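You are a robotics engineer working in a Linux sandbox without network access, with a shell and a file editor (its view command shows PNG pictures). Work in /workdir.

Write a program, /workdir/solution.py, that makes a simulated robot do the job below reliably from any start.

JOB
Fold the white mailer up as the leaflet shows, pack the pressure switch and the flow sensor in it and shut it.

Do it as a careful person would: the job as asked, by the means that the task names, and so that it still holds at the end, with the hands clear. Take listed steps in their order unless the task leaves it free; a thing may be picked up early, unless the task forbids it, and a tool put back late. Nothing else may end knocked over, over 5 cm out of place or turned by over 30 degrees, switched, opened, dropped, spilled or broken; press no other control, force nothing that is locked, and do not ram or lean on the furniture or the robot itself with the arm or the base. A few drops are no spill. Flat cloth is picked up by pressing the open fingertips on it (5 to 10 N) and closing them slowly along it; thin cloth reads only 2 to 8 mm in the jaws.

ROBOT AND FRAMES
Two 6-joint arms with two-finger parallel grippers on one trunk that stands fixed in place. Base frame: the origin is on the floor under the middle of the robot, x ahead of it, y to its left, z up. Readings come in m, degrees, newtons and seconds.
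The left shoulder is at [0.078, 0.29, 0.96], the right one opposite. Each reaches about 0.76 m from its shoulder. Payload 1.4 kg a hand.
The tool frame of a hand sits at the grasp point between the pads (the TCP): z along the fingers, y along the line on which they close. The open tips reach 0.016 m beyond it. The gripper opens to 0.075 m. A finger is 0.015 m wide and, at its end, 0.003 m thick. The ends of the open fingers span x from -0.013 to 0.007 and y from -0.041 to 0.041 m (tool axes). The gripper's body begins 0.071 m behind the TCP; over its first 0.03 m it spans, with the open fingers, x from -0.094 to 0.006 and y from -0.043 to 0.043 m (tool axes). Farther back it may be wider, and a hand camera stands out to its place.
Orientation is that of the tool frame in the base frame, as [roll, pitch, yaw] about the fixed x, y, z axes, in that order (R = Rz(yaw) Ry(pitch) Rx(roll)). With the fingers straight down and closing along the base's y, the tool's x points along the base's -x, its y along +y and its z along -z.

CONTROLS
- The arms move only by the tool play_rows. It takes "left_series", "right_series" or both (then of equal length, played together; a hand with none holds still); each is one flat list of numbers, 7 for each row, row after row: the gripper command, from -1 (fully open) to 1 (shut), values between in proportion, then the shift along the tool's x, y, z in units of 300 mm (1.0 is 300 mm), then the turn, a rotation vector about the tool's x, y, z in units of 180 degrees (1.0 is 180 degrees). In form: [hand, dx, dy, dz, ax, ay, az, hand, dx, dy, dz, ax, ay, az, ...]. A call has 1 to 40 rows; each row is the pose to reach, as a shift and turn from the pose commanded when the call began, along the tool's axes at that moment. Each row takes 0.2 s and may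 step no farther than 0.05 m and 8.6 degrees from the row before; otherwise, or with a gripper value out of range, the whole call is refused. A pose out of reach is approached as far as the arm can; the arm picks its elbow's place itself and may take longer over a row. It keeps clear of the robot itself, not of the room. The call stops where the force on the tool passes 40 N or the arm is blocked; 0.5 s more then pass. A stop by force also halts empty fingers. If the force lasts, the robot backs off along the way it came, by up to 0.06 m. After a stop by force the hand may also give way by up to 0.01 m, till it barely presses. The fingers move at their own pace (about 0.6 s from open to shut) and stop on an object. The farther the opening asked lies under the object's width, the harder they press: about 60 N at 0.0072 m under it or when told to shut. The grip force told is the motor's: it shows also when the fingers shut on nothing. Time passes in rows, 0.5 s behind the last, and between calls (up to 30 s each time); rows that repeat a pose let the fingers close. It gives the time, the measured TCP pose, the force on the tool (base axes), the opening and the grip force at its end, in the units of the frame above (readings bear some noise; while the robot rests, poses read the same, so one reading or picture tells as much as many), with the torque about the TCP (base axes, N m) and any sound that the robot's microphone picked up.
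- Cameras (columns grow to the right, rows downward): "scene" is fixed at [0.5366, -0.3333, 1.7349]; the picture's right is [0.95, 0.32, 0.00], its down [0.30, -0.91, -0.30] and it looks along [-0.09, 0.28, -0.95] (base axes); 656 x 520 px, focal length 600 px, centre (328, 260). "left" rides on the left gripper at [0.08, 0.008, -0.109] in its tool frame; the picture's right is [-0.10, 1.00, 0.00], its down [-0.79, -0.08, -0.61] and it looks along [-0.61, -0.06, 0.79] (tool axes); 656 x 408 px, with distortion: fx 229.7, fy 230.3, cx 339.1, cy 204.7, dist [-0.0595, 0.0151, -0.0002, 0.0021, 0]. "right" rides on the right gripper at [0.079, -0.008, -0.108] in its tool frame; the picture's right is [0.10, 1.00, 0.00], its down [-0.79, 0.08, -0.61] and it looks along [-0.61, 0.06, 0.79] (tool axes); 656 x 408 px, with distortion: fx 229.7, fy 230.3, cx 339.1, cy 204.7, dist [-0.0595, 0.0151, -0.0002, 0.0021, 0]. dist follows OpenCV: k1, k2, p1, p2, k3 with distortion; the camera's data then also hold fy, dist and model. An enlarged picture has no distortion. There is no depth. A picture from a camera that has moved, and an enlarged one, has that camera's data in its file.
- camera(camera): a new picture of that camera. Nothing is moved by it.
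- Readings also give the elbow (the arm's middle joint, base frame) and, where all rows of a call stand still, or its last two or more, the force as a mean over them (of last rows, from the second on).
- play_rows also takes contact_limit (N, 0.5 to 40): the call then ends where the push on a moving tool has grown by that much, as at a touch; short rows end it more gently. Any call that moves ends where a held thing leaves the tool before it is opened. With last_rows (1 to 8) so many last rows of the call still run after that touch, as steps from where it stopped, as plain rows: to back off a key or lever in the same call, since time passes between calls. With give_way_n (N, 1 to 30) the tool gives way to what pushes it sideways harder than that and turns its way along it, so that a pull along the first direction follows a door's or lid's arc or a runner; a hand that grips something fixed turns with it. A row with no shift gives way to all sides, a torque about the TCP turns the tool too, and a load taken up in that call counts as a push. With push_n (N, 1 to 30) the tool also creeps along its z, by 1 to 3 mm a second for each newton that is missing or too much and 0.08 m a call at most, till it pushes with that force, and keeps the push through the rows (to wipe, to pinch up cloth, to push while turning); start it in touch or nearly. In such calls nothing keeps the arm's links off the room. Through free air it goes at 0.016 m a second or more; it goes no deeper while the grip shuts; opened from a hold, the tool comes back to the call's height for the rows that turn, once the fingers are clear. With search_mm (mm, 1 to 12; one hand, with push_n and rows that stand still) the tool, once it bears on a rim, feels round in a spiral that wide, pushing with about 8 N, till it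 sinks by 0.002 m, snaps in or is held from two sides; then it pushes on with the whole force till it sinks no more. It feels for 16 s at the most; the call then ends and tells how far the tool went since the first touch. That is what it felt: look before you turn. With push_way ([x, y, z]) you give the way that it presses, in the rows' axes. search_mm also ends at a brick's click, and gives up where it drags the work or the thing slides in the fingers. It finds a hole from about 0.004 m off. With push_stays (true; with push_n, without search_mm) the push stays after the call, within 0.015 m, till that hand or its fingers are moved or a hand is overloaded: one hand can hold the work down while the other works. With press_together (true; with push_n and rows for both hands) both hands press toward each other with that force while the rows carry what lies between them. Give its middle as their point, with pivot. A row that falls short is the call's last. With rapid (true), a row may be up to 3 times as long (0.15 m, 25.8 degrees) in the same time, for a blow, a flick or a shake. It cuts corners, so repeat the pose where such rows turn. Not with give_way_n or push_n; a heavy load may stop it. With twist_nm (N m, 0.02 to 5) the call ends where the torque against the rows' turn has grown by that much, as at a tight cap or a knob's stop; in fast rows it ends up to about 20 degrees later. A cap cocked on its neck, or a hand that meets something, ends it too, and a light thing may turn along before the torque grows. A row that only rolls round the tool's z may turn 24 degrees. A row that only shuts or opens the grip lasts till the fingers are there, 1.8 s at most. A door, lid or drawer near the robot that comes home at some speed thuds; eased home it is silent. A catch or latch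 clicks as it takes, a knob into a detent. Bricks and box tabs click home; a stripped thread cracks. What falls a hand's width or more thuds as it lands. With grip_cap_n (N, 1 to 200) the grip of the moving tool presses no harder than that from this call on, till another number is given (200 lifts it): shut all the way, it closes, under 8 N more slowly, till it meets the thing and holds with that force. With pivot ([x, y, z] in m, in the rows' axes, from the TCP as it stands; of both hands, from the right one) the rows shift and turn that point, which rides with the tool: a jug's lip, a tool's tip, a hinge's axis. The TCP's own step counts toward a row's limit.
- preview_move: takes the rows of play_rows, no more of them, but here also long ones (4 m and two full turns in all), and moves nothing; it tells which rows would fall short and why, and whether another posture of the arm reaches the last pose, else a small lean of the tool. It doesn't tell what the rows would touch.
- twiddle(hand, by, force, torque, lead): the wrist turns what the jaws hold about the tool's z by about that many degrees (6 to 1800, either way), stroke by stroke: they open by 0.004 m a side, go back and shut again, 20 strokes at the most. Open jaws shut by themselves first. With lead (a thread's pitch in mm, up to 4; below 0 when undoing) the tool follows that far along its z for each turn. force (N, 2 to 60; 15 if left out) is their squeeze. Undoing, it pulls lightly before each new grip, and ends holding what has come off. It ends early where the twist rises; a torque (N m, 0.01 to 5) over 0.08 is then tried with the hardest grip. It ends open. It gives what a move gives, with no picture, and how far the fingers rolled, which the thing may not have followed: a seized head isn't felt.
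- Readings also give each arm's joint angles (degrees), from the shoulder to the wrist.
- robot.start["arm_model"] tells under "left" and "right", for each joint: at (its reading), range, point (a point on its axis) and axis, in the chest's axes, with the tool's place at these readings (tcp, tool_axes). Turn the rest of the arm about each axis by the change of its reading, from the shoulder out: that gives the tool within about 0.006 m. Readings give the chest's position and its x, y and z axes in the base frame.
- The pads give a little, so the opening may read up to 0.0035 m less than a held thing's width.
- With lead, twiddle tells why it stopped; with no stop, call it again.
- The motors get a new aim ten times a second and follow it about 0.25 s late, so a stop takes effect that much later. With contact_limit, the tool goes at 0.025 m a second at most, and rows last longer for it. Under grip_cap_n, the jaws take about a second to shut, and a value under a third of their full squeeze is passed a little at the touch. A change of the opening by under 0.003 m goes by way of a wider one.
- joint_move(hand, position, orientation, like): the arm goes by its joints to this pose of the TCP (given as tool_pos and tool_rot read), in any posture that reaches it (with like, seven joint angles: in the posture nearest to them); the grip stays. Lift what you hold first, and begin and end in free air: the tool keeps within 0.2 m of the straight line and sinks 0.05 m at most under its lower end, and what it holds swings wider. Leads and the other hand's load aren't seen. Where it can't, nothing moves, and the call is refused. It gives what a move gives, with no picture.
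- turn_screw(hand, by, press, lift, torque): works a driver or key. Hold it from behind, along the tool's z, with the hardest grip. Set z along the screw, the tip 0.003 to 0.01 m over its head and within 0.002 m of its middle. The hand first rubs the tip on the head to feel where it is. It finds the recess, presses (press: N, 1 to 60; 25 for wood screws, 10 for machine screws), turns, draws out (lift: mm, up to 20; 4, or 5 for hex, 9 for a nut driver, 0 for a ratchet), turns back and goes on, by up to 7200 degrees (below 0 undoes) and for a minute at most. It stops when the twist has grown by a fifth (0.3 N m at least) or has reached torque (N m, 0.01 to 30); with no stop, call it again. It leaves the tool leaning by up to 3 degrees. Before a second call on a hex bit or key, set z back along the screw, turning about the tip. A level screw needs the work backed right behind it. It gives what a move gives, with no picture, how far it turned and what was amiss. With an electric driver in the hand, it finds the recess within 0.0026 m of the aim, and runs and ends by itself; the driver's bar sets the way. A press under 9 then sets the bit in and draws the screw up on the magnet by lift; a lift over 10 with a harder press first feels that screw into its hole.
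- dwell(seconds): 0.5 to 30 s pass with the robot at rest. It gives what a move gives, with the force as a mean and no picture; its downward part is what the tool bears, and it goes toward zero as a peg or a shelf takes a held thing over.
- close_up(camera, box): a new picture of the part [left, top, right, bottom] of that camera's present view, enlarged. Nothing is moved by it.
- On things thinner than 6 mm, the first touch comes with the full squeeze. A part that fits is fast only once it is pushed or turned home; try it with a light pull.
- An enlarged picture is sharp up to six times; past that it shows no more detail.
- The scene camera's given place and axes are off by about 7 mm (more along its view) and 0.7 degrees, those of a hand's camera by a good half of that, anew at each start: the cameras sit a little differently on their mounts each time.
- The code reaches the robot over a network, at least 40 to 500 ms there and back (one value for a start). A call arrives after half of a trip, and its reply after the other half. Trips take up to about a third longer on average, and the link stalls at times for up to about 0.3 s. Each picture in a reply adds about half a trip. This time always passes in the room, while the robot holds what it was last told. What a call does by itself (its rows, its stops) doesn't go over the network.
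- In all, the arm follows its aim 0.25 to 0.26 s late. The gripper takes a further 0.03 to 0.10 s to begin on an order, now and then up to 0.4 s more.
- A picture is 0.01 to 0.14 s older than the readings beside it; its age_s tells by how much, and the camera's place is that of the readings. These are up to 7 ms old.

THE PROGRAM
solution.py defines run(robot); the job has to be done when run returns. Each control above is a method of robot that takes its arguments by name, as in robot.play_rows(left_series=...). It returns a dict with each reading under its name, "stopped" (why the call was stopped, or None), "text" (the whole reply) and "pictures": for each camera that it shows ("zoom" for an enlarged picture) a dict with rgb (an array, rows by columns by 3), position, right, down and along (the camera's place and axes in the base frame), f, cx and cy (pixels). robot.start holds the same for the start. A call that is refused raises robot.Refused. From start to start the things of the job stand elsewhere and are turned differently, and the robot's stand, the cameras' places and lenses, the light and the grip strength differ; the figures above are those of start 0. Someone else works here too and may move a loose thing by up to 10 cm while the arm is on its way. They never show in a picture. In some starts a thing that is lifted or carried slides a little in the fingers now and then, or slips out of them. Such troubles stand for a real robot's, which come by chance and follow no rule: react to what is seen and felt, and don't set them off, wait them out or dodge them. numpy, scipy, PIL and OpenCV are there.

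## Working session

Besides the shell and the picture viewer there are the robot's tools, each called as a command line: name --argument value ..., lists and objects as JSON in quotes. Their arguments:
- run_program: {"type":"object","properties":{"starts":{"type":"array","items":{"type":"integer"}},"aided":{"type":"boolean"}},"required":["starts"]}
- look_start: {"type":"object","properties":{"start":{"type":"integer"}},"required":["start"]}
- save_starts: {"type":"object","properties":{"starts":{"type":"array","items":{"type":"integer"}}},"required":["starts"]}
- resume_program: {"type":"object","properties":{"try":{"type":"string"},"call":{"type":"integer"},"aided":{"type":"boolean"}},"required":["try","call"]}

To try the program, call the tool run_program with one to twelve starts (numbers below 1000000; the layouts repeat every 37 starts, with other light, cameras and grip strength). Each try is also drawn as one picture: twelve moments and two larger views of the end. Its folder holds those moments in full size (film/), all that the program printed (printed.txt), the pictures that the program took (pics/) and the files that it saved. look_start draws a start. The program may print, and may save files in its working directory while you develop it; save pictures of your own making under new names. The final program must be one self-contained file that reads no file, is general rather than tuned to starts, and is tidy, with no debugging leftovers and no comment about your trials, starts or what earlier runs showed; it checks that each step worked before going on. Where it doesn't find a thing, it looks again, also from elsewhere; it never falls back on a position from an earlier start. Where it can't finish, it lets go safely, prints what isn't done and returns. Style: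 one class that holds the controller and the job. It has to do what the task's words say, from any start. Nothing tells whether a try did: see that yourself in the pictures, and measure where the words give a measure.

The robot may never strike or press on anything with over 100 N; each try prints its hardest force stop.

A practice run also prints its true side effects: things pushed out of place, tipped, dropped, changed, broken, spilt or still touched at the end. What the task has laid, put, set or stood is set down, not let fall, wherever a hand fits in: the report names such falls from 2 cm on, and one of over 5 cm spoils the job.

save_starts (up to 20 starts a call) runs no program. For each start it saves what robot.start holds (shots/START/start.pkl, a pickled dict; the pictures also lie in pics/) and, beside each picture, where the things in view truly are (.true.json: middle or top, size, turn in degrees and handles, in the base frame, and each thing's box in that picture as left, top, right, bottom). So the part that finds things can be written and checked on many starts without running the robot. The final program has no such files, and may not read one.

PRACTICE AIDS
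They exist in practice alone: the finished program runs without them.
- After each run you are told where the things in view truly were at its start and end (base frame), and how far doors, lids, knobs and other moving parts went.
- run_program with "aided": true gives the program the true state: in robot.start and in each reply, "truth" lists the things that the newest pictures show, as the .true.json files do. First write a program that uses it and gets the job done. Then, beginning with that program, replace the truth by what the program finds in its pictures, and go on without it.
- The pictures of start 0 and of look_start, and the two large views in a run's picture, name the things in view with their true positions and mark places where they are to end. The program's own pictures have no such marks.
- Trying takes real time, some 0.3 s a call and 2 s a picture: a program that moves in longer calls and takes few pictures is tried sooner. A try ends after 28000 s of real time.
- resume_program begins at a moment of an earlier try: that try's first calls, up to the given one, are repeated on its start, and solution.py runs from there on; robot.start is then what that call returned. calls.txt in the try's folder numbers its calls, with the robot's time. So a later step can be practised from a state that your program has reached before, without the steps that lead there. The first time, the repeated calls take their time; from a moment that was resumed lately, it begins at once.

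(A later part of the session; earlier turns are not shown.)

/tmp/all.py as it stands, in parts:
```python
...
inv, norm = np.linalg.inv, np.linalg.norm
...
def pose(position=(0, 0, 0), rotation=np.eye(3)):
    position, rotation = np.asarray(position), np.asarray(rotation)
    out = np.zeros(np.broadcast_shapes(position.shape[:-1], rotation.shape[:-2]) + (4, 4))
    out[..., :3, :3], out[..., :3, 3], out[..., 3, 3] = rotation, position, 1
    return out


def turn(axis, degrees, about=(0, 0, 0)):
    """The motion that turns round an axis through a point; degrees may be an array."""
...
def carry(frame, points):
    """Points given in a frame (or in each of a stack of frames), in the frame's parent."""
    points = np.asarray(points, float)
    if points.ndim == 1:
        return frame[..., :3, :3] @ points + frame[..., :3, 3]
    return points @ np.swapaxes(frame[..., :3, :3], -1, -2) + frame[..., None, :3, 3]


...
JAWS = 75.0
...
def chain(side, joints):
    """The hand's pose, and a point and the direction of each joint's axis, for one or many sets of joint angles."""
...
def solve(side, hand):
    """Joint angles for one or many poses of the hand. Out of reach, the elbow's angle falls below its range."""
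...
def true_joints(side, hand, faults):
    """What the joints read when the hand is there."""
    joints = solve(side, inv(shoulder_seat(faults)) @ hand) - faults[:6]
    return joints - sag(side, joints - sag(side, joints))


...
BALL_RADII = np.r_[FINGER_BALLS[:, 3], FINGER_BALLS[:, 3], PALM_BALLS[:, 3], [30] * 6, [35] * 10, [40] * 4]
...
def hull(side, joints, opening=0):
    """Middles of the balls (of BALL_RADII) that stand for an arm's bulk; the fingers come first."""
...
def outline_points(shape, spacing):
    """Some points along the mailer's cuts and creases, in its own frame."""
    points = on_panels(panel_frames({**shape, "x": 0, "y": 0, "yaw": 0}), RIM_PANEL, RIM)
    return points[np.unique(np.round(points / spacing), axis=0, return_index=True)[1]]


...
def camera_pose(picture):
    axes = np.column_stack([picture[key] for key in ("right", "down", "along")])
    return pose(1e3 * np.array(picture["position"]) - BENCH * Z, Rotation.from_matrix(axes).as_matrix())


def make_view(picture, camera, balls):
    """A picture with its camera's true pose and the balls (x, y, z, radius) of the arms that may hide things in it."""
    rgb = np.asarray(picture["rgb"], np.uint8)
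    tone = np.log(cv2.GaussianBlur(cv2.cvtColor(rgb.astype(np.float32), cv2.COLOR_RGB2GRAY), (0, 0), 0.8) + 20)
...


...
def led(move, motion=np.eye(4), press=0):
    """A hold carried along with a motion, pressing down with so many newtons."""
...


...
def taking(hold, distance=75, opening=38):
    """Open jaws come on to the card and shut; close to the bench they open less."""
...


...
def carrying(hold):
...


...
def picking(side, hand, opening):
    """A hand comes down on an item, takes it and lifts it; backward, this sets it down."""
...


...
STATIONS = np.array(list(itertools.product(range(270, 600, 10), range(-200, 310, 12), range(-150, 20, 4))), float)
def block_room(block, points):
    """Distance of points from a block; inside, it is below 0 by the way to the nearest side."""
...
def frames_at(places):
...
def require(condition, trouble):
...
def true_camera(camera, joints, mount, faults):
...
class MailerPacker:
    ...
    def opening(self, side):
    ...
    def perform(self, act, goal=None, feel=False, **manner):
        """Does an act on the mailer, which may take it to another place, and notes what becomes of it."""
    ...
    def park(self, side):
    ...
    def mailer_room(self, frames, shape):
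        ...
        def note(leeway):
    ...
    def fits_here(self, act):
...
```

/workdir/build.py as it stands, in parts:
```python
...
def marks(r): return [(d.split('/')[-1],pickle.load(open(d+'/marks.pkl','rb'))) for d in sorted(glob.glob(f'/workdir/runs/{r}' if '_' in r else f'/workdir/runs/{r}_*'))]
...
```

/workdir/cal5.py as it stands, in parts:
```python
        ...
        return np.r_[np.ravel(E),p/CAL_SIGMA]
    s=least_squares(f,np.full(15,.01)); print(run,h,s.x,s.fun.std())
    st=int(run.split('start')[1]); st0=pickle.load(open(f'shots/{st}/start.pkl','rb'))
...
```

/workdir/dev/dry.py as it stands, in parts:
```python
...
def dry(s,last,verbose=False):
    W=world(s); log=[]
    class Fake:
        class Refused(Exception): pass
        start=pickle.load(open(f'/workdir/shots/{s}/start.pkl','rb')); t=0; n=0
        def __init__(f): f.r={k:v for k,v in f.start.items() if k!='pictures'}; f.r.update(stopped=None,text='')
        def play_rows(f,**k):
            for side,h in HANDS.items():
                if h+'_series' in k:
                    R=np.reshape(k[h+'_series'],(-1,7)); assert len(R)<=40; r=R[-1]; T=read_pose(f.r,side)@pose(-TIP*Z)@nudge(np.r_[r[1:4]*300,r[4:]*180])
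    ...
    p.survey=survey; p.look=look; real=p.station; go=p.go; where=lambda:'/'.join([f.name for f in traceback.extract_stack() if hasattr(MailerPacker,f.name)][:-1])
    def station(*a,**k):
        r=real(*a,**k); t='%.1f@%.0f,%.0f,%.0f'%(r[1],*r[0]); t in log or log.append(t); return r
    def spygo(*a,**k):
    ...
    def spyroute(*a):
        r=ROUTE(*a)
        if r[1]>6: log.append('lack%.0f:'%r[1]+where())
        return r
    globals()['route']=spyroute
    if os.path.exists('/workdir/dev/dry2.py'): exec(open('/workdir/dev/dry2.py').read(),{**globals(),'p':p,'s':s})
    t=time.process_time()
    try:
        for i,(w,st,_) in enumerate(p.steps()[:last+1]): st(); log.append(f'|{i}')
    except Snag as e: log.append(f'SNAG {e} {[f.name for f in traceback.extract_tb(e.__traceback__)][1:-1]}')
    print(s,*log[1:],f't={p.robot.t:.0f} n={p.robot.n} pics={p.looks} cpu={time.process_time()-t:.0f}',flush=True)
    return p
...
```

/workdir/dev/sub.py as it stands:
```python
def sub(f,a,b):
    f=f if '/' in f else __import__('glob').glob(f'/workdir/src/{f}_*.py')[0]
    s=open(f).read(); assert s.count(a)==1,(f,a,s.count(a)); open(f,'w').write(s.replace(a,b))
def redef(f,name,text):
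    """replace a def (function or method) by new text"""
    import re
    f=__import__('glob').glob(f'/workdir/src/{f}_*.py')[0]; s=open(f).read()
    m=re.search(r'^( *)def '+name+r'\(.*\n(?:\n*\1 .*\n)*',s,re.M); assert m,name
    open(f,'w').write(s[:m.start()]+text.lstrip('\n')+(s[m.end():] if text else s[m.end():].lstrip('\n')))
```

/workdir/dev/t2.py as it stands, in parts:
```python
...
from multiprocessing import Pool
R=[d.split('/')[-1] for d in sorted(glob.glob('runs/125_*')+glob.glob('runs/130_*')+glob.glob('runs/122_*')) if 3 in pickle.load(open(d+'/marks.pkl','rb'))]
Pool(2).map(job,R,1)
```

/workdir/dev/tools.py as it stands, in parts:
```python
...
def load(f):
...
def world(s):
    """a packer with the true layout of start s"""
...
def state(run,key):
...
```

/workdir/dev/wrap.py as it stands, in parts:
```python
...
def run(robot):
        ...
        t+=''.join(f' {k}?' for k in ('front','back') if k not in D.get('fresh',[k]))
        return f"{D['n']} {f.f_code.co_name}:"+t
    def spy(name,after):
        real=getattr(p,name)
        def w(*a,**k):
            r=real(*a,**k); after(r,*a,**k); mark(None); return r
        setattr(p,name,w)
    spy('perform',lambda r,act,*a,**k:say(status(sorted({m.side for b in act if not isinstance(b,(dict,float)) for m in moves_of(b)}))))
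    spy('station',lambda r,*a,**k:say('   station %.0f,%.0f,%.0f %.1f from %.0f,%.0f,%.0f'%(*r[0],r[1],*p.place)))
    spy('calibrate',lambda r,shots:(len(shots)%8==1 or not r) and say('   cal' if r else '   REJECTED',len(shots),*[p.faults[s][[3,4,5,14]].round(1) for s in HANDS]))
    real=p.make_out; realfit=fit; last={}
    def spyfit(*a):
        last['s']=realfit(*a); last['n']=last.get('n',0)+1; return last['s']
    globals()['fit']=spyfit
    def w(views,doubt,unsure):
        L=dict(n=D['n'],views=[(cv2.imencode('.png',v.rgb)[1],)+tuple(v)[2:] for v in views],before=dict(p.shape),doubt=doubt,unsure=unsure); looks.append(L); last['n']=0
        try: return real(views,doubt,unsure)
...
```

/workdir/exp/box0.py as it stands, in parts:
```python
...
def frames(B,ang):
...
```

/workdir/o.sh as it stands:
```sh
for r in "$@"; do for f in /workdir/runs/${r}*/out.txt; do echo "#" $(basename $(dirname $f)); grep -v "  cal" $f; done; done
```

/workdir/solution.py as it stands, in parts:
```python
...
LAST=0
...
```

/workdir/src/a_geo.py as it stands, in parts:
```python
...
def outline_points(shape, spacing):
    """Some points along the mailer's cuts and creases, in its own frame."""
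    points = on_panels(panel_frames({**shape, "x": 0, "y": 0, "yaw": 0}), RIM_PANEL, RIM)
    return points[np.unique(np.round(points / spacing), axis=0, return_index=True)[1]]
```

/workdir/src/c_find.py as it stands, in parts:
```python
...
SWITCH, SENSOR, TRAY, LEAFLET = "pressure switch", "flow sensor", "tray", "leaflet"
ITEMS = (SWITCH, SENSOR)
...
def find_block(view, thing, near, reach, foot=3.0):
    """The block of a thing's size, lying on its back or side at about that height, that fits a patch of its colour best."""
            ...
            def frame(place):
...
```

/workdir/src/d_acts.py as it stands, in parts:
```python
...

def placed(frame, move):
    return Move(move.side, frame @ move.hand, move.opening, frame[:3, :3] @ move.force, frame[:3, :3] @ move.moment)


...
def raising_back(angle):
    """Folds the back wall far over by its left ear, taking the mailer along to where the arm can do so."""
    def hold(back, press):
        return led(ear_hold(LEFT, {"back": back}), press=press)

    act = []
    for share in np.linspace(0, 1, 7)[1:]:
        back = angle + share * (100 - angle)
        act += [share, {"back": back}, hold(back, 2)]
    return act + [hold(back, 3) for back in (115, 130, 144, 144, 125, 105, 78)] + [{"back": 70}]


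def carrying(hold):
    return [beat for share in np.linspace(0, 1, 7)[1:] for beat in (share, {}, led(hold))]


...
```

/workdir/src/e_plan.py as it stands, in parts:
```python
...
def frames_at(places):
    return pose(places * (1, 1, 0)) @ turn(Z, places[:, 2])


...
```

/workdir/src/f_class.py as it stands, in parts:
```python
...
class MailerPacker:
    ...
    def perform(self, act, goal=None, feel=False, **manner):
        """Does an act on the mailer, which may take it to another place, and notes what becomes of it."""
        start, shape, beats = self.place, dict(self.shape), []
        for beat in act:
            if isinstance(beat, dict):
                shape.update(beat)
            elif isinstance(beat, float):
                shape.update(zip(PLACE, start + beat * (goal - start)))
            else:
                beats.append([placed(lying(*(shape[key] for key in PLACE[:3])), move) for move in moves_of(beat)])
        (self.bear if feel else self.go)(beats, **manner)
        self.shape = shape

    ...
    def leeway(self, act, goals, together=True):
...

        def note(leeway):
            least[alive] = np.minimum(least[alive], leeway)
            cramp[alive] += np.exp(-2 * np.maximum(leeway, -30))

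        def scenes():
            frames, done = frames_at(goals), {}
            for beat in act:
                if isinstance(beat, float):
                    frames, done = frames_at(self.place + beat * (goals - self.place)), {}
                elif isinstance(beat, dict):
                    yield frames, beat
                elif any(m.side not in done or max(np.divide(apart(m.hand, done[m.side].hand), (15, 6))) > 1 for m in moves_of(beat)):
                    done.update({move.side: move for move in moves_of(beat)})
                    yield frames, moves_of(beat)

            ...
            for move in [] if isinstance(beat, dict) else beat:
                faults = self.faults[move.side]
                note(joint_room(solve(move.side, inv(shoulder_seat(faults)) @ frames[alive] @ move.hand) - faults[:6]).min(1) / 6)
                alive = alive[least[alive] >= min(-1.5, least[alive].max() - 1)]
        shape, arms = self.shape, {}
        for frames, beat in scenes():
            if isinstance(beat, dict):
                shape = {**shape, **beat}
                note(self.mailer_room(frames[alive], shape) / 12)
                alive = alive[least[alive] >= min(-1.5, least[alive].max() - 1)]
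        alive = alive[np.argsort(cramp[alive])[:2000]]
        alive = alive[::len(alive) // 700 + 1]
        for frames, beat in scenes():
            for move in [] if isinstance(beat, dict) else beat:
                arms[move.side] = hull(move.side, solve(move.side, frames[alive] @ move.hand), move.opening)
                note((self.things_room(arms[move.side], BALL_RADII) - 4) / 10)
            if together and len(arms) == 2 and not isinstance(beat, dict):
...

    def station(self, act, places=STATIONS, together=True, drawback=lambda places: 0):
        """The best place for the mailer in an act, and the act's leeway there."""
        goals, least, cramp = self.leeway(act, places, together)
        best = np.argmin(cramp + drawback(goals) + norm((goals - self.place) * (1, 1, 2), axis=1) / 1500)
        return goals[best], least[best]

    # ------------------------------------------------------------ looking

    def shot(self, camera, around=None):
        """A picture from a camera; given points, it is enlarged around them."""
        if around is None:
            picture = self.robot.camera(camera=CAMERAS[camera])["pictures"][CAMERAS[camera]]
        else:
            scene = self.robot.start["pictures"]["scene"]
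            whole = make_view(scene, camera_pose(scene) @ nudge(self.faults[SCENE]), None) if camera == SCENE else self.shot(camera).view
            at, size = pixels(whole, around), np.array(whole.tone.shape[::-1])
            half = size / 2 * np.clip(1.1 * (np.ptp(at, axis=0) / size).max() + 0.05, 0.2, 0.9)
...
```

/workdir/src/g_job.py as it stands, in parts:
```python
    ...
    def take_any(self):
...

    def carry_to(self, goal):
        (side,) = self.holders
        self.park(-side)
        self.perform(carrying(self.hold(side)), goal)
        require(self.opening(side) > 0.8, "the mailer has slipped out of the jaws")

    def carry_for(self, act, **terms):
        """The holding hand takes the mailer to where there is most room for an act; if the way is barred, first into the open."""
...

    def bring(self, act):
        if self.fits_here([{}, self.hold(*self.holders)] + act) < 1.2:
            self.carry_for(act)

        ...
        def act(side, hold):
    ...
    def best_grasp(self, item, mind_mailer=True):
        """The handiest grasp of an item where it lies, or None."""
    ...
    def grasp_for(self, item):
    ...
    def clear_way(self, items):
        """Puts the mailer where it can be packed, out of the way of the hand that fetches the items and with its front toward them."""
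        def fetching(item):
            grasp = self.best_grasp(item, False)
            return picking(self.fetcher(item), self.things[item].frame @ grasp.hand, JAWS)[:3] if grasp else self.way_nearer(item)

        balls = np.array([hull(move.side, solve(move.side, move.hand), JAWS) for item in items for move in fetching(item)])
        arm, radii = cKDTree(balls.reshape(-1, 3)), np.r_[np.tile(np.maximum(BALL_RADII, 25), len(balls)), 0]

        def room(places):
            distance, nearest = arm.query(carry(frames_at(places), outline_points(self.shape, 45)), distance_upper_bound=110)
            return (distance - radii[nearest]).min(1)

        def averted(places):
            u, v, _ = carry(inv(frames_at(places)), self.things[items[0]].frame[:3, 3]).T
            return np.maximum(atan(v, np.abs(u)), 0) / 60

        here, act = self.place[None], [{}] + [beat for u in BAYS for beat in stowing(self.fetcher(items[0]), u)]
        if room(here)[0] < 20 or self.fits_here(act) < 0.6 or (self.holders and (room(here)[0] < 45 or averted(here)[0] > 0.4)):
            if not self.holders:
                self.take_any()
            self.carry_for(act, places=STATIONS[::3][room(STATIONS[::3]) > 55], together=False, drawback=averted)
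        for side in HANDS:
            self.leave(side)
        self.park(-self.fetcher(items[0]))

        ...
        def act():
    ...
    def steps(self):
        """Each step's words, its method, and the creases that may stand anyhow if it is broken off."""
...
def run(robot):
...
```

resume_program --try "130_start97" --call 81 --aided true

```text
start 97: the program ran to its end; ended at 181 s after 18 calls; force stops 0; side effects: calibration tray was pushed out of place; mailer left dust is still touched; mailer left back ear is still touched; picture: runs/131_start97/film.png
truly, at the start (base frame, m): white mailer middle [0.394, 0.166, 0.741], turned -42.0 degrees; pressure switch middle [0.65, 0.019, 0.754], turned -161.0 degrees; white mailer inside top [0.396, 0.169, 0.743], turned -42.0 degrees; flow sensor middle [0.673, -0.068, 0.754], turned -171.0 degrees; white mailer left outer wall middle [0.311, 0.241, 0.741], turned to -0.0 degrees (shut 90.0, open 0.0); white mailer left wall top middle [0.289, 0.262, 0.741], turned to -0.0 degrees (shut 90.0, open 0.0); white mailer left inner wall middle [0.266, 0.282, 0.741], turned to -0.0 degrees (shut 90.0, open 0.0); white mailer left back ear middle [0.37, 0.292, 0.741], turned to 0.0 degrees (shut 90.0, open 0.0); white mailer left front ear middle [0.266, 0.178, 0.741], turned to -0.0 degrees (shut 90.0, open 0.0); white mailer back wall middle [0.447, 0.225, 0.741], turned to -0.0 degrees (shut 90.0, open 0.0); white mailer front wall middle [0.341, 0.108, 0.741], turned to 0.0 degrees (shut 90.0, open 0.0); white mailer left lid wing middle [0.431, 0.344, 0.741], turned to 0.0 degrees (shut 90.0, open 0.0); white mailer lid middle [0.499, 0.282, 0.741], turned to -0.0 degrees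 (shut 90.0, open 0.0); white mailer right outer wall middle [0.476, 0.091, 0.741], turned to -0.0 degrees (shut 90.0, open 0.0); white mailer right back ear middle [0.522, 0.155, 0.741], turned to 0.0 degrees (shut 90.0, open 0.0); white mailer right front ear middle [0.417, 0.04, 0.741], turned to -0.0 degrees (shut 90.0, open 0.0)
truly, at the end (base frame, m): white mailer middle [0.507, 0.197, 0.744], turned -31.0 degrees; pressure switch middle [0.714, 0.002, 0.754], turned 178.0 degrees; white mailer inside top [0.509, 0.201, 0.746], turned -31.0 degrees; flow sensor middle [0.703, -0.087, 0.754], turned 168.0 degrees; white mailer left back ear middle [0.442, 0.284, 0.773], turned to 19.4 degrees (shut 90.0, open 0.0); white mailer left outer wall middle [0.412, 0.254, 0.748], turned to -0.1 degrees (shut 90.0, open 0.0); white mailer left wall top middle [0.385, 0.27, 0.749], turned to 0.0 degrees (shut 90.0, open 0.0); white mailer left lid wing middle [0.448, 0.27, 0.851], turned to 11.9 degrees (shut 90.0, open 0.0); white mailer left inner wall middle [0.359, 0.286, 0.75], turned to -0.0 degrees (shut 90.0, open 0.0); white mailer left front ear middle [0.388, 0.196, 0.772], turned to -0.9 degrees (shut 90.0, open 0.0); white mailer back wall middle [0.532, 0.238, 0.772], turned to 97.6 degrees (shut 90.0, open 0.0); white mailer lid middle [0.528, 0.226, 0.848], turned to 2.2 degrees (shut 90.0, open 0.0); white mailer front wall middle [0.476, 0.144, 0.769], turned to 67.0 degrees (shut 90.0, open 0.0); white mailer tuck flap middle [0.524, 0.214, 0.921], turned to 0.0 degrees (shut 90.0, open 0.0); white mailer right lid wing middle [0.607, 0.179, 0.845], turned to 0.0 degrees (shut 90.0, open 0.0); white mailer right back ear middle [0.62, 0.186, 0.767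], turned to 0.1 degrees (shut 90.0, open 0.0)
truly, parts that move: white mailer left outer wall turns from 90 (shut) to 0 (open) degrees: -0 at the start, -0.1 to 1.4 on the way, -0.1 at the end; white mailer left wall top turns from 90 (shut) to 0 (open) degrees: -0 at the start, -0 to -0 on the way, 0 at the end; white mailer left inner wall turns from 90 (shut) to 0 (open) degrees: -0 at the start, -0 to -0 on the way, -0 at the end; white mailer left back ear turns from 90 (shut) to 0 (open) degrees: 0 at the start, 0 to 19.4 on the way, 19.4 at the end; white mailer left front ear turns from 90 (shut) to 0 (open) degrees: -0 at the start, -0.9 to -0 on the way, -0.9 at the end; white mailer back wall turns from 90 (shut) to 0 (open) degrees: -0 at the start, -0 to 97.6 on the way, 97.6 at the end; white mailer front wall turns from 90 (shut) to 0 (open) degrees: 0 at the start, 0 to 67.5 on the way, 67 at the end; white mailer left lid wing turns from 90 (shut) to 0 (open) degrees: 0 at the start, 0 to 11.9 on the way, 11.9 at the end
```

```bash
cd /workdir; sh o.sh 131
```

```text
# 131_start97
82 <module>: L(-99 76 27)-2-1-2 o2.1 F2 box(0, 0, -1, 0) back=45
84 <module>: L(-99 76 27)-2-1-2 o2.1 F2
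   MOVED 85 pres [ 9. -1.  0.]
   MOVED 85 flow [ 5. -2.  0.]
85 <module>: L(-99 71 31)-4-4-2 o2.1 F3 box(-5, -8, -4, 1) back=55 beL=4
87 <module>: L(-99 71 31)-4-4-3 o2.1 F2
   MOVED 88 pres [13. -2.  0.]
   MOVED 88 flow [ 6. -3.  0.]
88 <module>: L(-99 65 34)-5-6-3 o2.1 F2 box(-10, -14, -7, 1) back=65 beL=6 wingL=4
90 <module>: L(-99 65 34)-5-6-3 o2.1 F1
   MOVED 91 pres [14. -4.  0.]
   MOVED 91 flow [ 7. -4.  0.]
91 <module>: L(-99 59 36)-5-7-3 o2.1 F1 box(-13, -22, -10, 1) back=76 beL=9
93 <module>: L(-99 59 36)-5-8-3 o2.1 F2
   MOVED 94 pres [13. -3.  0.]
   MOVED 94 flow [ 6. -4.  0.]
94 <module>: L(-99 52 37)-4-6-3 o2.1 F2 box(-17, -27, -15, 0) back=87 beL=14 wingL=8
96 <module>: L(-99 52 37)-4-6-3 o2.1 F1
   MOVED 97 pres [15. -7.  0.]
   MOVED 97 flow [ 6. -6.  0.]
97 <module>: L(-99 45 36)+2-6+2 o2.1 F4 box(-18, -35, -21, 2) back=98 lid=2 beL=19 wingL=12
99 <module>: L(-99 45 36)+2-6+2 o2.1 F4
== end t=181 cpu=1
```

```bash
cd /workdir; cat > dev/e1.py <<'E'
exec(open('dev/sub.py').read())
sub('a','''    """Some points along the mailer's cuts and creases, in its own frame."""''','''    """Some points along the mailer's cuts and creases, in its own frame; of points near each other, the outermost."""''')
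sub('a','''    return points[np.unique(np.round(points / spacing)''','''    points = points[np.argsort(-norm(points, axis=1))]
    return points[np.unique(np.round(points / spacing)''')
sub('e','''    return pose(places * (1, 1, 0)) @ turn(Z, places[:, 2])
''','''    return pose(places[:, :3] * (1, 1, 0)) @ turn(Z, places[:, 2])


def on_way(start, goals, share):
    """The mailer's place at a share of its way. A goal is a place; three more numbers may tell how far the way to it bulges."""
    bulge = goals[..., 3:] if goals.shape[-1] > 3 else 0
    return start + share * (goals[..., :3] - start) + 4 * share * (1 - share) * bulge
''')
sub('f','start + beat * (goal - start)','on_way(start, goal, beat)')
sub('f','frames_at(self.place + beat * (goals - self.place))','frames_at(on_way(self.place, goals, beat))')
sub('f','''        def note(leeway):
            least[alive] = np.minimum(least[alive], leeway)
            cramp[alive] += np.exp''','''        def note(leeway, weight=1):
            least[alive] = np.minimum(least[alive], leeway)
            cramp[alive] += weight * np.exp''')
sub('f','note(self.mailer_room(frames[alive], shape) / 12)','note(self.mailer_room(frames[alive], shape) / 12, 8 if shares_in(act) else 1)')
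sub('d','''def placed(frame''','''def shares_in(act):
    return [number for number, beat in enumerate(act) if isinstance(beat, float)]


def placed(frame''')
redef('f','station','''    def station(self, act, places=STATIONS, together=True, drawback=lambda places: 0):
        """The best goal for the mailer in an act, and the act's leeway with it. A way that the act takes it is bent round things."""
        def ranked(act, goals):
            goals, least, cramp = self.leeway(act, goals, together)
            way = np.diff([on_way(self.place, goals, share) for share in (0, 0.5, 1)], axis=0)
            order = np.argsort(cramp + drawback(goals) + norm(way * (1, 1, 2), axis=2).sum(0) / 1500)
            return goals[order], least[order]

        goals, least = ranked(act, places)
        if shares_in(act) and least[0] < 2:
            goals = np.pad(np.vstack([goals[:40:4], ranked(act[shares_in(act)[-1]:], places)[0][::12]]), ((0, 0), (0, 3)))
            for spread in (1, 0.6, 0.3):
                changes = spread * self.chance.normal(size=(4000 // len(goals), *goals.shape)) * (12, 12, 5, 45, 45, 18)
                goals, least = (column[:30] for column in ranked(act, np.vstack([goals, *(goals + changes)])))
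        return goals[0], least[0]
''')
sub('d','''    for share in np.linspace(0, 1, 7)[1:]:
        back''','''    for share in np.linspace(0, 1, 11)[1:]:
        back''')
sub('d','for share in np.linspace(0, 1, 7)[1:] for beat in (share, {}, led(hold))','for share in np.linspace(0, 1, 13)[1:] for beat in (share, {}, led(hold))')
import re
s=open('src/g_job.py').read()
a=s.index('    def carry_to('); b=s.index('    def bring(')
s=s[:a]+'''    def carry_for(self, act, choices=(STATIONS,), **terms):
        """The holding hand takes the mailer to where there is most room for an act, among the first choice of places that will do."""
        (side,) = self.holders
        hold = self.hold(side)
        for places in choices:
            goal, leeway = self.station(carrying(hold) + taking(hold) + act, places, **terms)
            if leeway > 0.3:
                break
        require(leeway > -1.2, "there is no room to work")
        self.park(-side)
        self.perform(carrying(hold), goal)
        require(self.opening(side) > 0.8, "the mailer has slipped out of the jaws")

'''+s[b:]
open('src/g_job.py','w').write(s)
sub('g','''        if room(here)[0] < 20 or self.fits_here(act) < 0.6 or (self.holders and (room(here)[0] < 45 or averted(here)[0] > 0.4)):
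            if not self.holders:
                self.take_any()
            self.carry_for(act, places=STATIONS[::3][room(STATIONS[::3]) > 55], together=False, drawback=averted)
''','''        grasp = self.best_grasp(items[0])
        will_do = self.fits_here(act[1:]) > 0.6 and (room(here)[0] > 20 or (grasp and grasp.awkward < 3))
        if not will_do or (self.holders and (room(here)[0] < 45 or averted(here)[0] > 0.4)):
            if not self.holders:
                self.take_any()
            rooms = room(STATIONS[::3])
            self.carry_for(act, [STATIONS[::3][rooms > wanted] for wanted in (55, 35, 15, -25)], together=False, drawback=averted)
''')
E
python3 dev/e1.py; cat dev/dry2.py; cat > dev/dry3.py <<'E'
"""dry3.py FIRST LAST runs: kinematics only, from a logged state"""
import sys; A=sys.argv[1:]; sys.argv=sys.argv[:1]
exec(open('/workdir/dev/dry.py').read().replace("for i,(w,st,_) in enumerate(p.steps()[:last+1])","for i,(w,st,_) in [x for x in enumerate(p.steps()[:last+1]) if x[0]==0 or x[0]>=FIRST]").replace("W=world(s)","run=s; s=int(run.split('start')[1])%37; W=state(run,FIRST); W.things[TRAY].frame[2,3]=0; W.L=world(s).L").replace("print(s,","print(run,"))
FIRST=int(A[0])
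def job(r): dry(r,int(A[1]))
from multiprocessing import Pool
R=[d.split('/')[-1] for a in A[2:] for d in sorted(glob.glob(f'/workdir/runs/{a}')) if FIRST in pickle.load(open(d+'/marks.pkl','rb'))]
Pool(2).map(job,R,1)
E
python3 - <<'E'
s=open('/workdir/dev/dry.py').read()
s=s.replace("t='%.1f@%.0f,%.0f,%.0f'%(r[1],*r[0]);","t='%.1f@%.0f,%.0f,%.0f'%(r[1],*r[0][:3])+trayroom(a[0],r[0]);")
s=s.replace("    def station(*a,**k):","""    def trayroom(act,g):
        if not shares_in(act): return ''
        o=np.maximum(outline_points(p.shape,4),(-np.inf,-np.inf,7)); d=block_room(p.things[TRAY],carry(frames_at(np.array([on_way(p.place,g,s) for s in np.linspace(0,1,60)])),o)).min(1)
        return '' if d.min()>25 else '[T%.0f>%.0f]'%(d[0],d.min())
    def station(*a,**k):""")
open('/workdir/dev/dry.py','w').write(s)
E
nproc; time python3 dev/dry3.py 3 4 130_start97 125_start56 125_start69 125_start41 122_start58 122_start62 130_start81 125_start65
```

```text
import traceback
def thick():
    f=[f.name for f in traceback.extract_stack()]
    if 'pick' in f or 'stow' in f: return 28
    return 5 if 'fold_wing' in f else 2
p.thick=thick
p.spot=lambda item,*a: item in p.things
p.make_out=lambda *a:0
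p.shot=lambda *a:Shot(0,0,0,0,0,0)
_th=p.thick
p.thick=lambda:60 if any(f.name=='get_under_front' for f in traceback.extract_stack()) and 'grip=14' in ''.join(f.line for f in traceback.extract_stack()) and 'PRY_UP' in ''.join(f.line for f in traceback.extract_stack()) else _th()
2
130_start97 2.9@555,213,-15[T17>17] |3 2.0@374,196,-62 |4 t=57 n=16 pics=12 cpu=17
125_start56 1.2@335,198,-37 0.4@367,-34,-95[T66>21] |3 3.2@370,28,-82 3.3@380,40,-74 |4 t=87 n=25 pics=16 cpu=28
125_start69 1.4@353,203,-35[T10>10] 0.6@435,13,-82[T40>20] |3 |4 t=69 n=20 pics=14 cpu=13
125_start41 2.0@367,224,-31[T4>4] 2.1@590,148,-10 |3 1.2@330,185,-62 |4 t=73 n=21 pics=14 cpu=21
122_start58 1.4@343,238,-28 1.5@548,190,-14 |3 2.4@331,149,-70 |4 t=72 n=21 pics=14 cpu=27
130_start81 2.4@350,148,-42 2.5@540,136,-26 |3 2.4@341,154,-60 |4 t=70 n=21 pics=14 cpu=23
122_start62 1.8@444,121,-23 3.4@550,124,-22 |3 1.9@337,218,-55 |4 t=68 n=20 pics=14 cpu=26
125_start65 0.8@358,153,-34 2.0@552,85,1 |3 2.3@340,208,-54 |4 t=72 n=21 pics=14 cpu=22
real	1m52.549s
user	2m29.452s
sys	0m27.159s
```

```bash
cd /workdir; sed -i "s/%(\*r\[0\],r\[1\],\*p.place)/%(*r[0][:3],r[1],*p.place)/" dev/wrap.py; cat > dev/t1.py <<'E'
exec(open('/workdir/dev/tools.py').read())
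p=state('130_start101','c286')
p.perform=lambda a,g=None:print('perform',g); p.park=lambda s:0; p.opening=lambda s:2
p.clear_way([SWITCH]); print(p.holders); p.clear_way([SWITCH])
p=state('130_start97','c225')
b=p.things[SENSOR]; mv=picking(1,b.frame@p.grasp_for(SENSOR).hand,JAWS)[0]; q=true_joints(1,mv.hand,p.faults[1]); rh=chain(1,q)[0]
for f in('314_right','315_zoom'):
    P=load(f'runs/130_start97/pics/{f}.png'); eye=true_camera(1,q,inv(rh)@camera_pose(P),p.faults[1])
    balls=np.c_[hull(1,solve(1,mv.hand),75),BALL_RADII]; v=make_view(P,eye,balls[norm(balls[:,:3]-eye[:3,3],axis=1)>50])
    print([(r and (r.frame[:3,3],r.misfit)) for it in ITEMS for r in [find_block(v,it,b.frame[:3,3],130)]])
E
python3 dev/t1.py; time python3 dev/dry3.py 1 2 130_start93 125_start56 122_start62 125_start41
```

```text
perform [296.8 212.3 -15.7  24.4  29.5   1.9]
perform None
set()
[(array([688.6,  37.8,  -0.1]), np.float64(0.5807398258143015)), None]
[(array([681.8,  36.4,   2. ]), np.float64(0.32807764255616356)), None]
125_start56 0.8@380,88,2 s s |1 |2 t=112 n=58 pics=19 cpu=13
130_start93 1.1@380,88,2 s s |1 |2 t=103 n=56 pics=19 cpu=14
122_start62 -0.3@380,112,2 s s |1 |2 t=100 n=56 pics=19 cpu=11
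125_start41 0.4@370,160,-10 s s |1 |2 t=99 n=56 pics=19 cpu=13
real	0m27.987s
user	0m44.200s
sys	0m7.651s
```

```bash
cd /workdir; python3 dev/dry.py 13 23 9 | cut -c1-700; python3 build.py 13 5
```

```text
23 1.4@370,148,-34 |1 |2 2.3@546,211,-14[T16>16] |3 2.2@348,212,-59 |4 |5 1.3@348,187,-78 1.3@438,120,-89 |6 |7 1.9@467,149,-103 |8 3.2@470,160,-86 |9 3.1@420,160,-42 |10 |11 0.9@346,205,-76 |12 1.8@367,186,-75 0.5@405,143,-78 1.1@492,89,-86 |13 t=478 n=140 pics=65 cpu=96
9 1.4@380,148,-26 s s 1.3@380,160,-22 s |1 |2 2.1@410,196,-30 2.5@550,136,-22 |3 1.9@339,232,-56 |4 2.2@340,184,-74 |5 2.8@340,148,-78 1.9@386,63,-96 |6 |7 1.9@439,168,-100 |8 3.1@460,160,-86 |9 3.4@410,148,-58 |10 |11 1.0@333,205,-75 |12 2.0@332,154,-79 1.4@382,72,-86 0.4@471,127,-83 |13 t=553 n=192 pics=85 cpu=112
```

run_program --starts '[84,93,94,97,99,101,103,104,105,107,108,109]' --aided true

```text
start 84: the program ran to its end; ended at 834 s after 309 calls; force stops 0; side effects: none; picture: runs/132_start84/film.png
truly, at the start (base frame, m): white mailer middle [0.327, 0.071, 0.741], turned -36.0 degrees; pressure switch middle [0.711, -0.062, 0.754], turned 151.0 degrees; white mailer inside top [0.33, 0.074, 0.743], turned -36.0 degrees; flow sensor middle [0.661, -0.137, 0.754], turned 141.0 degrees; white mailer back wall middle [0.374, 0.135, 0.741], turned to -0.0 degrees (shut 90.0, open 0.0); white mailer left outer wall middle [0.237, 0.136, 0.741], turned to -0.0 degrees (shut 90.0, open 0.0); white mailer left back ear middle [0.29, 0.194, 0.741], turned to 0.0 degrees (shut 90.0, open 0.0); white mailer left wall top middle [0.212, 0.154, 0.741], turned to -0.0 degrees (shut 90.0, open 0.0); white mailer front wall middle [0.281, 0.007, 0.741],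 turned to 0.0 degrees (shut 90.0, open 0.0); white mailer left front ear middle [0.199, 0.068, 0.741], turned to -0.0 degrees (shut 90.0, open 0.0); white mailer left inner wall middle [0.188, 0.172, 0.741], turned to -0.0 degrees (shut 90.0, open 0.0); white mailer lid middle [0.419, 0.198, 0.741], turned to -0.0 degrees (shut 90.0, open 0.0); white mailer left lid wing middle [0.345, 0.252, 0.741], turned to 0.0 degrees (shut 90.0, open 0.0); white mailer right back ear middle [0.456, 0.074, 0.741], turned to 0.0 degrees (shut 90.0, open 0.0); white mailer right outer wall middle [0.417, 0.006, 0.741], turned to -0.0 degrees (shut 90.0, open 0.0); white mailer right front ear middle [0.365, -0.052, 0.741], turned to -0.0 degrees (shut 90.0, open 0.0)
truly, at the end (base frame, m): white mailer middle [0.523, 0.029, 0.741], turned -86.0 degrees; mailer leaflet middle [0.628, 0.365, 0.873], turned -61.0 degrees; white mailer left wall top middle [0.517, 0.109, 0.797], turned to 81.5 degrees (shut 90.0, open 0.0); white mailer left outer wall middle [0.517, 0.112, 0.769], turned to 89.5 degrees (shut 90.0, open 0.0); white mailer left inner wall middle [0.517, 0.105, 0.771], turned to 97.6 degrees (shut 90.0, open 0.0); white mailer left lid wing middle [0.521, 0.096, 0.775], turned to 103.3 degrees (shut 90.0, open 0.0)
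truly, parts that move: white mailer back wall turns from 90 (shut) to 0 (open) degrees: -0 at the start, -0.1 to 109.9 on the way, 88.5 at the end; white mailer left outer wall turns from 90 (shut) to 0 (open) degrees: -0 at the start, -0 to 90.2 on the way, 89.5 at the end; white mailer left back ear turns from 90 (shut) to 0 (open) degrees: 0 at the start, -0.5 to 91 on the way, 89.4 at the end; white mailer left wall top turns from 90 (shut) to 0 (open) degrees: -0 at the start, -0 to 98.9 on the way, 81.5 at the end; white mailer front wall turns from 90 (shut) to 0 (open) degrees: 0 at the start, 0 to 92.8 on the way, 90.2 at the end; white mailer left front ear turns from 90 (shut) to 0 (open) degrees: -0 at the start, -0.8 to 91.4 on the way, 89.4 at the end; white mailer left inner wall turns from 90 (shut) to 0 (open) degrees: -0 at the start, -0 to 109.1 on the way, 97.6 at the end; white mailer lid turns from 90 (shut) to 0 (open) degrees: -0 at the start, -9.1 to 94.1 on the way, 94.1 at the end
The mailer is folded, packed and shut.

start 93: the program ran to its end; ended at 972 s after 432 calls; force stops 0; side effects: none; picture: runs/132_start93/film.png
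truly, at the start (base frame, m): white mailer middle [0.364, 0.011, 0.741], turned 23.0 degrees; pressure switch middle [0.593, -0.02, 0.754], turned -151.0 degrees; white mailer inside top [0.362, 0.015, 0.743], turned 23.0 degrees; flow sensor middle [0.631, -0.101, 0.754], turned -161.0 degrees; white mailer back wall middle [0.333, 0.084, 0.741], turned to -0.0 degrees (shut 90.0, open 0.0); white mailer lid middle [0.303, 0.155, 0.741], turned to -0.0 degrees (shut 90.0, open 0.0); white mailer left back ear middle [0.239, 0.043, 0.741], turned to 0.0 degrees (shut 90.0, open 0.0); white mailer left lid wing middle [0.218, 0.12, 0.741], turned to 0.0 degrees (shut 90.0, open 0.0); white mailer right back ear middle [0.428, 0.122, 0.741], turned to 0.0 degrees (shut 90.0, open 0.0); white mailer right lid wing middle [0.388, 0.191, 0.741], turned to 0.0 degrees (shut 90.0, open 0.0); white mailer left outer wall middle [0.261, -0.032, 0.741], turned to -0.0 degrees (shut 90.0, open 0.0); white mailer tuck flap middle [0.274, 0.223, 0.741], turned to -0.0 degrees (shut 90.0, open 0.0); white mailer left wall top middle [0.233, -0.044, 0.741], turned to -0.0 degrees (shut 90.0, open 0.0); white mailer right outer wall middle [0.466, 0.054, 0.741], turned to -0.0 degrees (shut 90.0, open 0.0); white mailer front wall middle [0.394, -0.061, 0.741], turned to 0.0 degrees (shut 90.0, open 0.0); white mailer left front ear middle [0.299, -0.1, 0.741], turned to -0.0 degrees (shut 90.0, open 0.0)
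truly, at the end (base frame, m): white mailer middle [0.429, -0.036, 0.741], turned -94.0 degrees; mailer leaflet middle [0.561, 0.369, 0.873], turned -44.0 degrees; white mailer right wall top middle [0.423, -0.116, 0.797], turned to 79.0 degrees (shut 90.0, open 0.0); white mailer right front ear middle [0.394, -0.114, 0.767], turned to 89.5 degrees (shut 90.0, open 0.0); white mailer right outer wall middle [0.423, -0.119, 0.769], turned to 89.6 degrees (shut 90.0, open 0.0); white mailer right inner wall middle [0.423, -0.112, 0.771], turned to 100.1 degrees (shut 90.0, open 0.0); white mailer right lid wing middle [0.426, -0.103, 0.775], turned to 103.3 degrees (shut 90.0, open 0.0); white mailer front wall middle [0.378, -0.032, 0.769], turned to 90.5 degrees (shut 90.0, open 0.0); white mailer tuck flap middle [0.381, -0.032, 0.768], turned to 86.3 degrees (shut 90.0, open 0.0); white mailer lid middle [0.431, -0.036, 0.794], turned to 93.0 degrees (shut 90.0, open 0.0); white mailer left front ear middle [0.406, 0.046, 0.767], turned to 89.4 degrees (shut 90.0, open 0.0); white mailer left wall top middle [0.435, 0.044, 0.797], turned to 81.2 degrees (shut 90.0, open 0.0); white mailer left outer wall middle [0.435, 0.047, 0.769], turned to 89.6 degrees (shut 90.0, open 0.0); white mailer left inner wall middle [0.434, 0.04, 0.771], turned to 98.0 degrees (shut 90.0, open 0.0); white mailer left lid wing middle [0.436, 0.031, 0.775], turned to 103.3 degrees (shut 90.0, open 0.0); white mailer back wall middle [0.48, -0.04, 0.769], turned to 89.6 degrees (shut 90.0, open 0.0)
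truly, parts that move: white mailer back wall turns from 90 (shut) to 0 (open) degrees: -0 at the start, -0 to 136.5 on the way, 89.6 at the end; white mailer lid turns from 90 (shut) to 0 (open) degrees: -0 at the start, -10.9 to 93 on the way, 93 at the end; white mailer left back ear turns from 90 (shut) to 0 (open) degrees: 0 at the start, -0.1 to 92.7 on the way, 89.5 at the end; white mailer left lid wing turns from 90 (shut) to 0 (open) degrees: 0 at the start, 0 to 172 on the way, 103.3 at the end; white mailer right back ear turns from 90 (shut) to 0 (open) degrees: 0 at the start, -1.4 to 90 on the way, 89.4 at the end; white mailer right lid wing turns from 90 (shut) to 0 (open) degrees: 0 at the start, 0 to 172 on the way, 103.3 at the end; white mailer left outer wall turns from 90 (shut) to 0 (open) degrees: -0 at the start, -0.1 to 90.4 on the way, 89.6 at the end; white mailer tuck flap turns from 90 (shut) to 0 (open) degrees: -0 at the start, -0 to 114 on the way, 86.3 at the end
The mailer is folded, packed and shut.

start 94: the program ran to its end; ended at 1003 s after 716 calls; force stops 0; side effects: mailer left front ear is still touched; mailer left back ear is still touched; picture: runs/132_start94/film.png
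truly, at the start (base frame, m): white mailer middle [0.482, 0.092, 0.741], turned -17.0 degrees; pressure switch middle [0.738, -0.186, 0.754], turned 65.0 degrees; white mailer inside top [0.483, 0.096, 0.743], turned -17.0 degrees; flow sensor middle [0.66, -0.141, 0.754], turned 55.0 degrees; white mailer left inner wall middle [0.317, 0.142, 0.741], turned to -0.0 degrees (shut 90.0, open 0.0); white mailer left wall top middle [0.346, 0.133, 0.741], turned to -0.0 degrees (shut 90.0, open 0.0); white mailer left outer wall middle [0.375, 0.124, 0.741], turned to -0.0 degrees (shut 90.0, open 0.0); white mailer left front ear middle [0.361, 0.048, 0.741], turned to -0.0 degrees (shut 90.0, open 0.0); white mailer left back ear middle [0.406, 0.196, 0.741], turned to 0.0 degrees (shut 90.0, open 0.0); white mailer front wall middle [0.459, 0.017, 0.741], turned to 0.0 degrees (shut 90.0, open 0.0); white mailer left lid wing middle [0.439, 0.269, 0.741], turned to 0.0 degrees (shut 90.0, open 0.0); white mailer back wall middle [0.505, 0.168, 0.741], turned to -0.0 degrees (shut 90.0, open 0.0); white mailer lid middle [0.527, 0.242, 0.741], turned to -0.0 degrees (shut 90.0, open 0.0); white mailer right front ear middle [0.557, -0.012, 0.741], turned to -0.0 degrees (shut 90.0, open 0.0); white mailer right outer wall middle [0.588, 0.06, 0.741], turned to -0.0 degrees (shut 90.0, open 0.0); white mailer right back ear middle [0.602, 0.136, 0.741], turned to 0.0 degrees (shut 90.0, open 0.0)
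truly, at the end (base frame, m): white mailer middle [0.482, 0.125, 0.743], turned -91.0 degrees; pressure switch middle [0.738, -0.186, 0.754], turned 65.0 degrees; white mailer inside top [0.486, 0.124, 0.745], turned -91.0 degrees; flow sensor middle [0.66, -0.141, 0.754], turned 55.0 degrees; white mailer left outer wall middle [0.484, 0.229, 0.762], turned to 40.0 degrees (shut 90.0, open 0.0); white mailer left front ear middle [0.453, 0.205, 0.77], turned to 88.8 degrees (shut 90.0, open 0.0); white mailer left back ear middle [0.512, 0.204, 0.77], turned to 89.0 degrees (shut 90.0, open 0.0); white mailer left wall top middle [0.484, 0.252, 0.782], turned to 10.1 degrees (shut 90.0, open 0.0); white mailer left inner wall middle [0.484, 0.27, 0.806], turned to 1.3 degrees (shut 90.0, open 0.0); white mailer right front ear middle [0.45, 0.045, 0.769], turned to 89.4 degrees (shut 90.0, open 0.0); white mailer right wall top middle [0.479, 0.044, 0.798], turned to 79.9 degrees (shut 90.0, open 0.0); white mailer front wall middle [0.429, 0.125, 0.769], turned to 88.3 degrees (shut 90.0, open 0.0); white mailer back wall middle [0.533, 0.123, 0.771], turned to 89.7 degrees (shut 90.0, open 0.0); white mailer right inner wall middle [0.48, 0.048, 0.772], turned to 99.2 degrees (shut 90.0, open 0.0); white mailer left lid wing middle [0.54, 0.214, 0.85], turned to 0.5 degrees (shut 90.0, open 0.0); white mailer right outer wall middle [0.48, 0.041, 0.77], turned to 89.6 degrees (shut 90.0, open 0.0)
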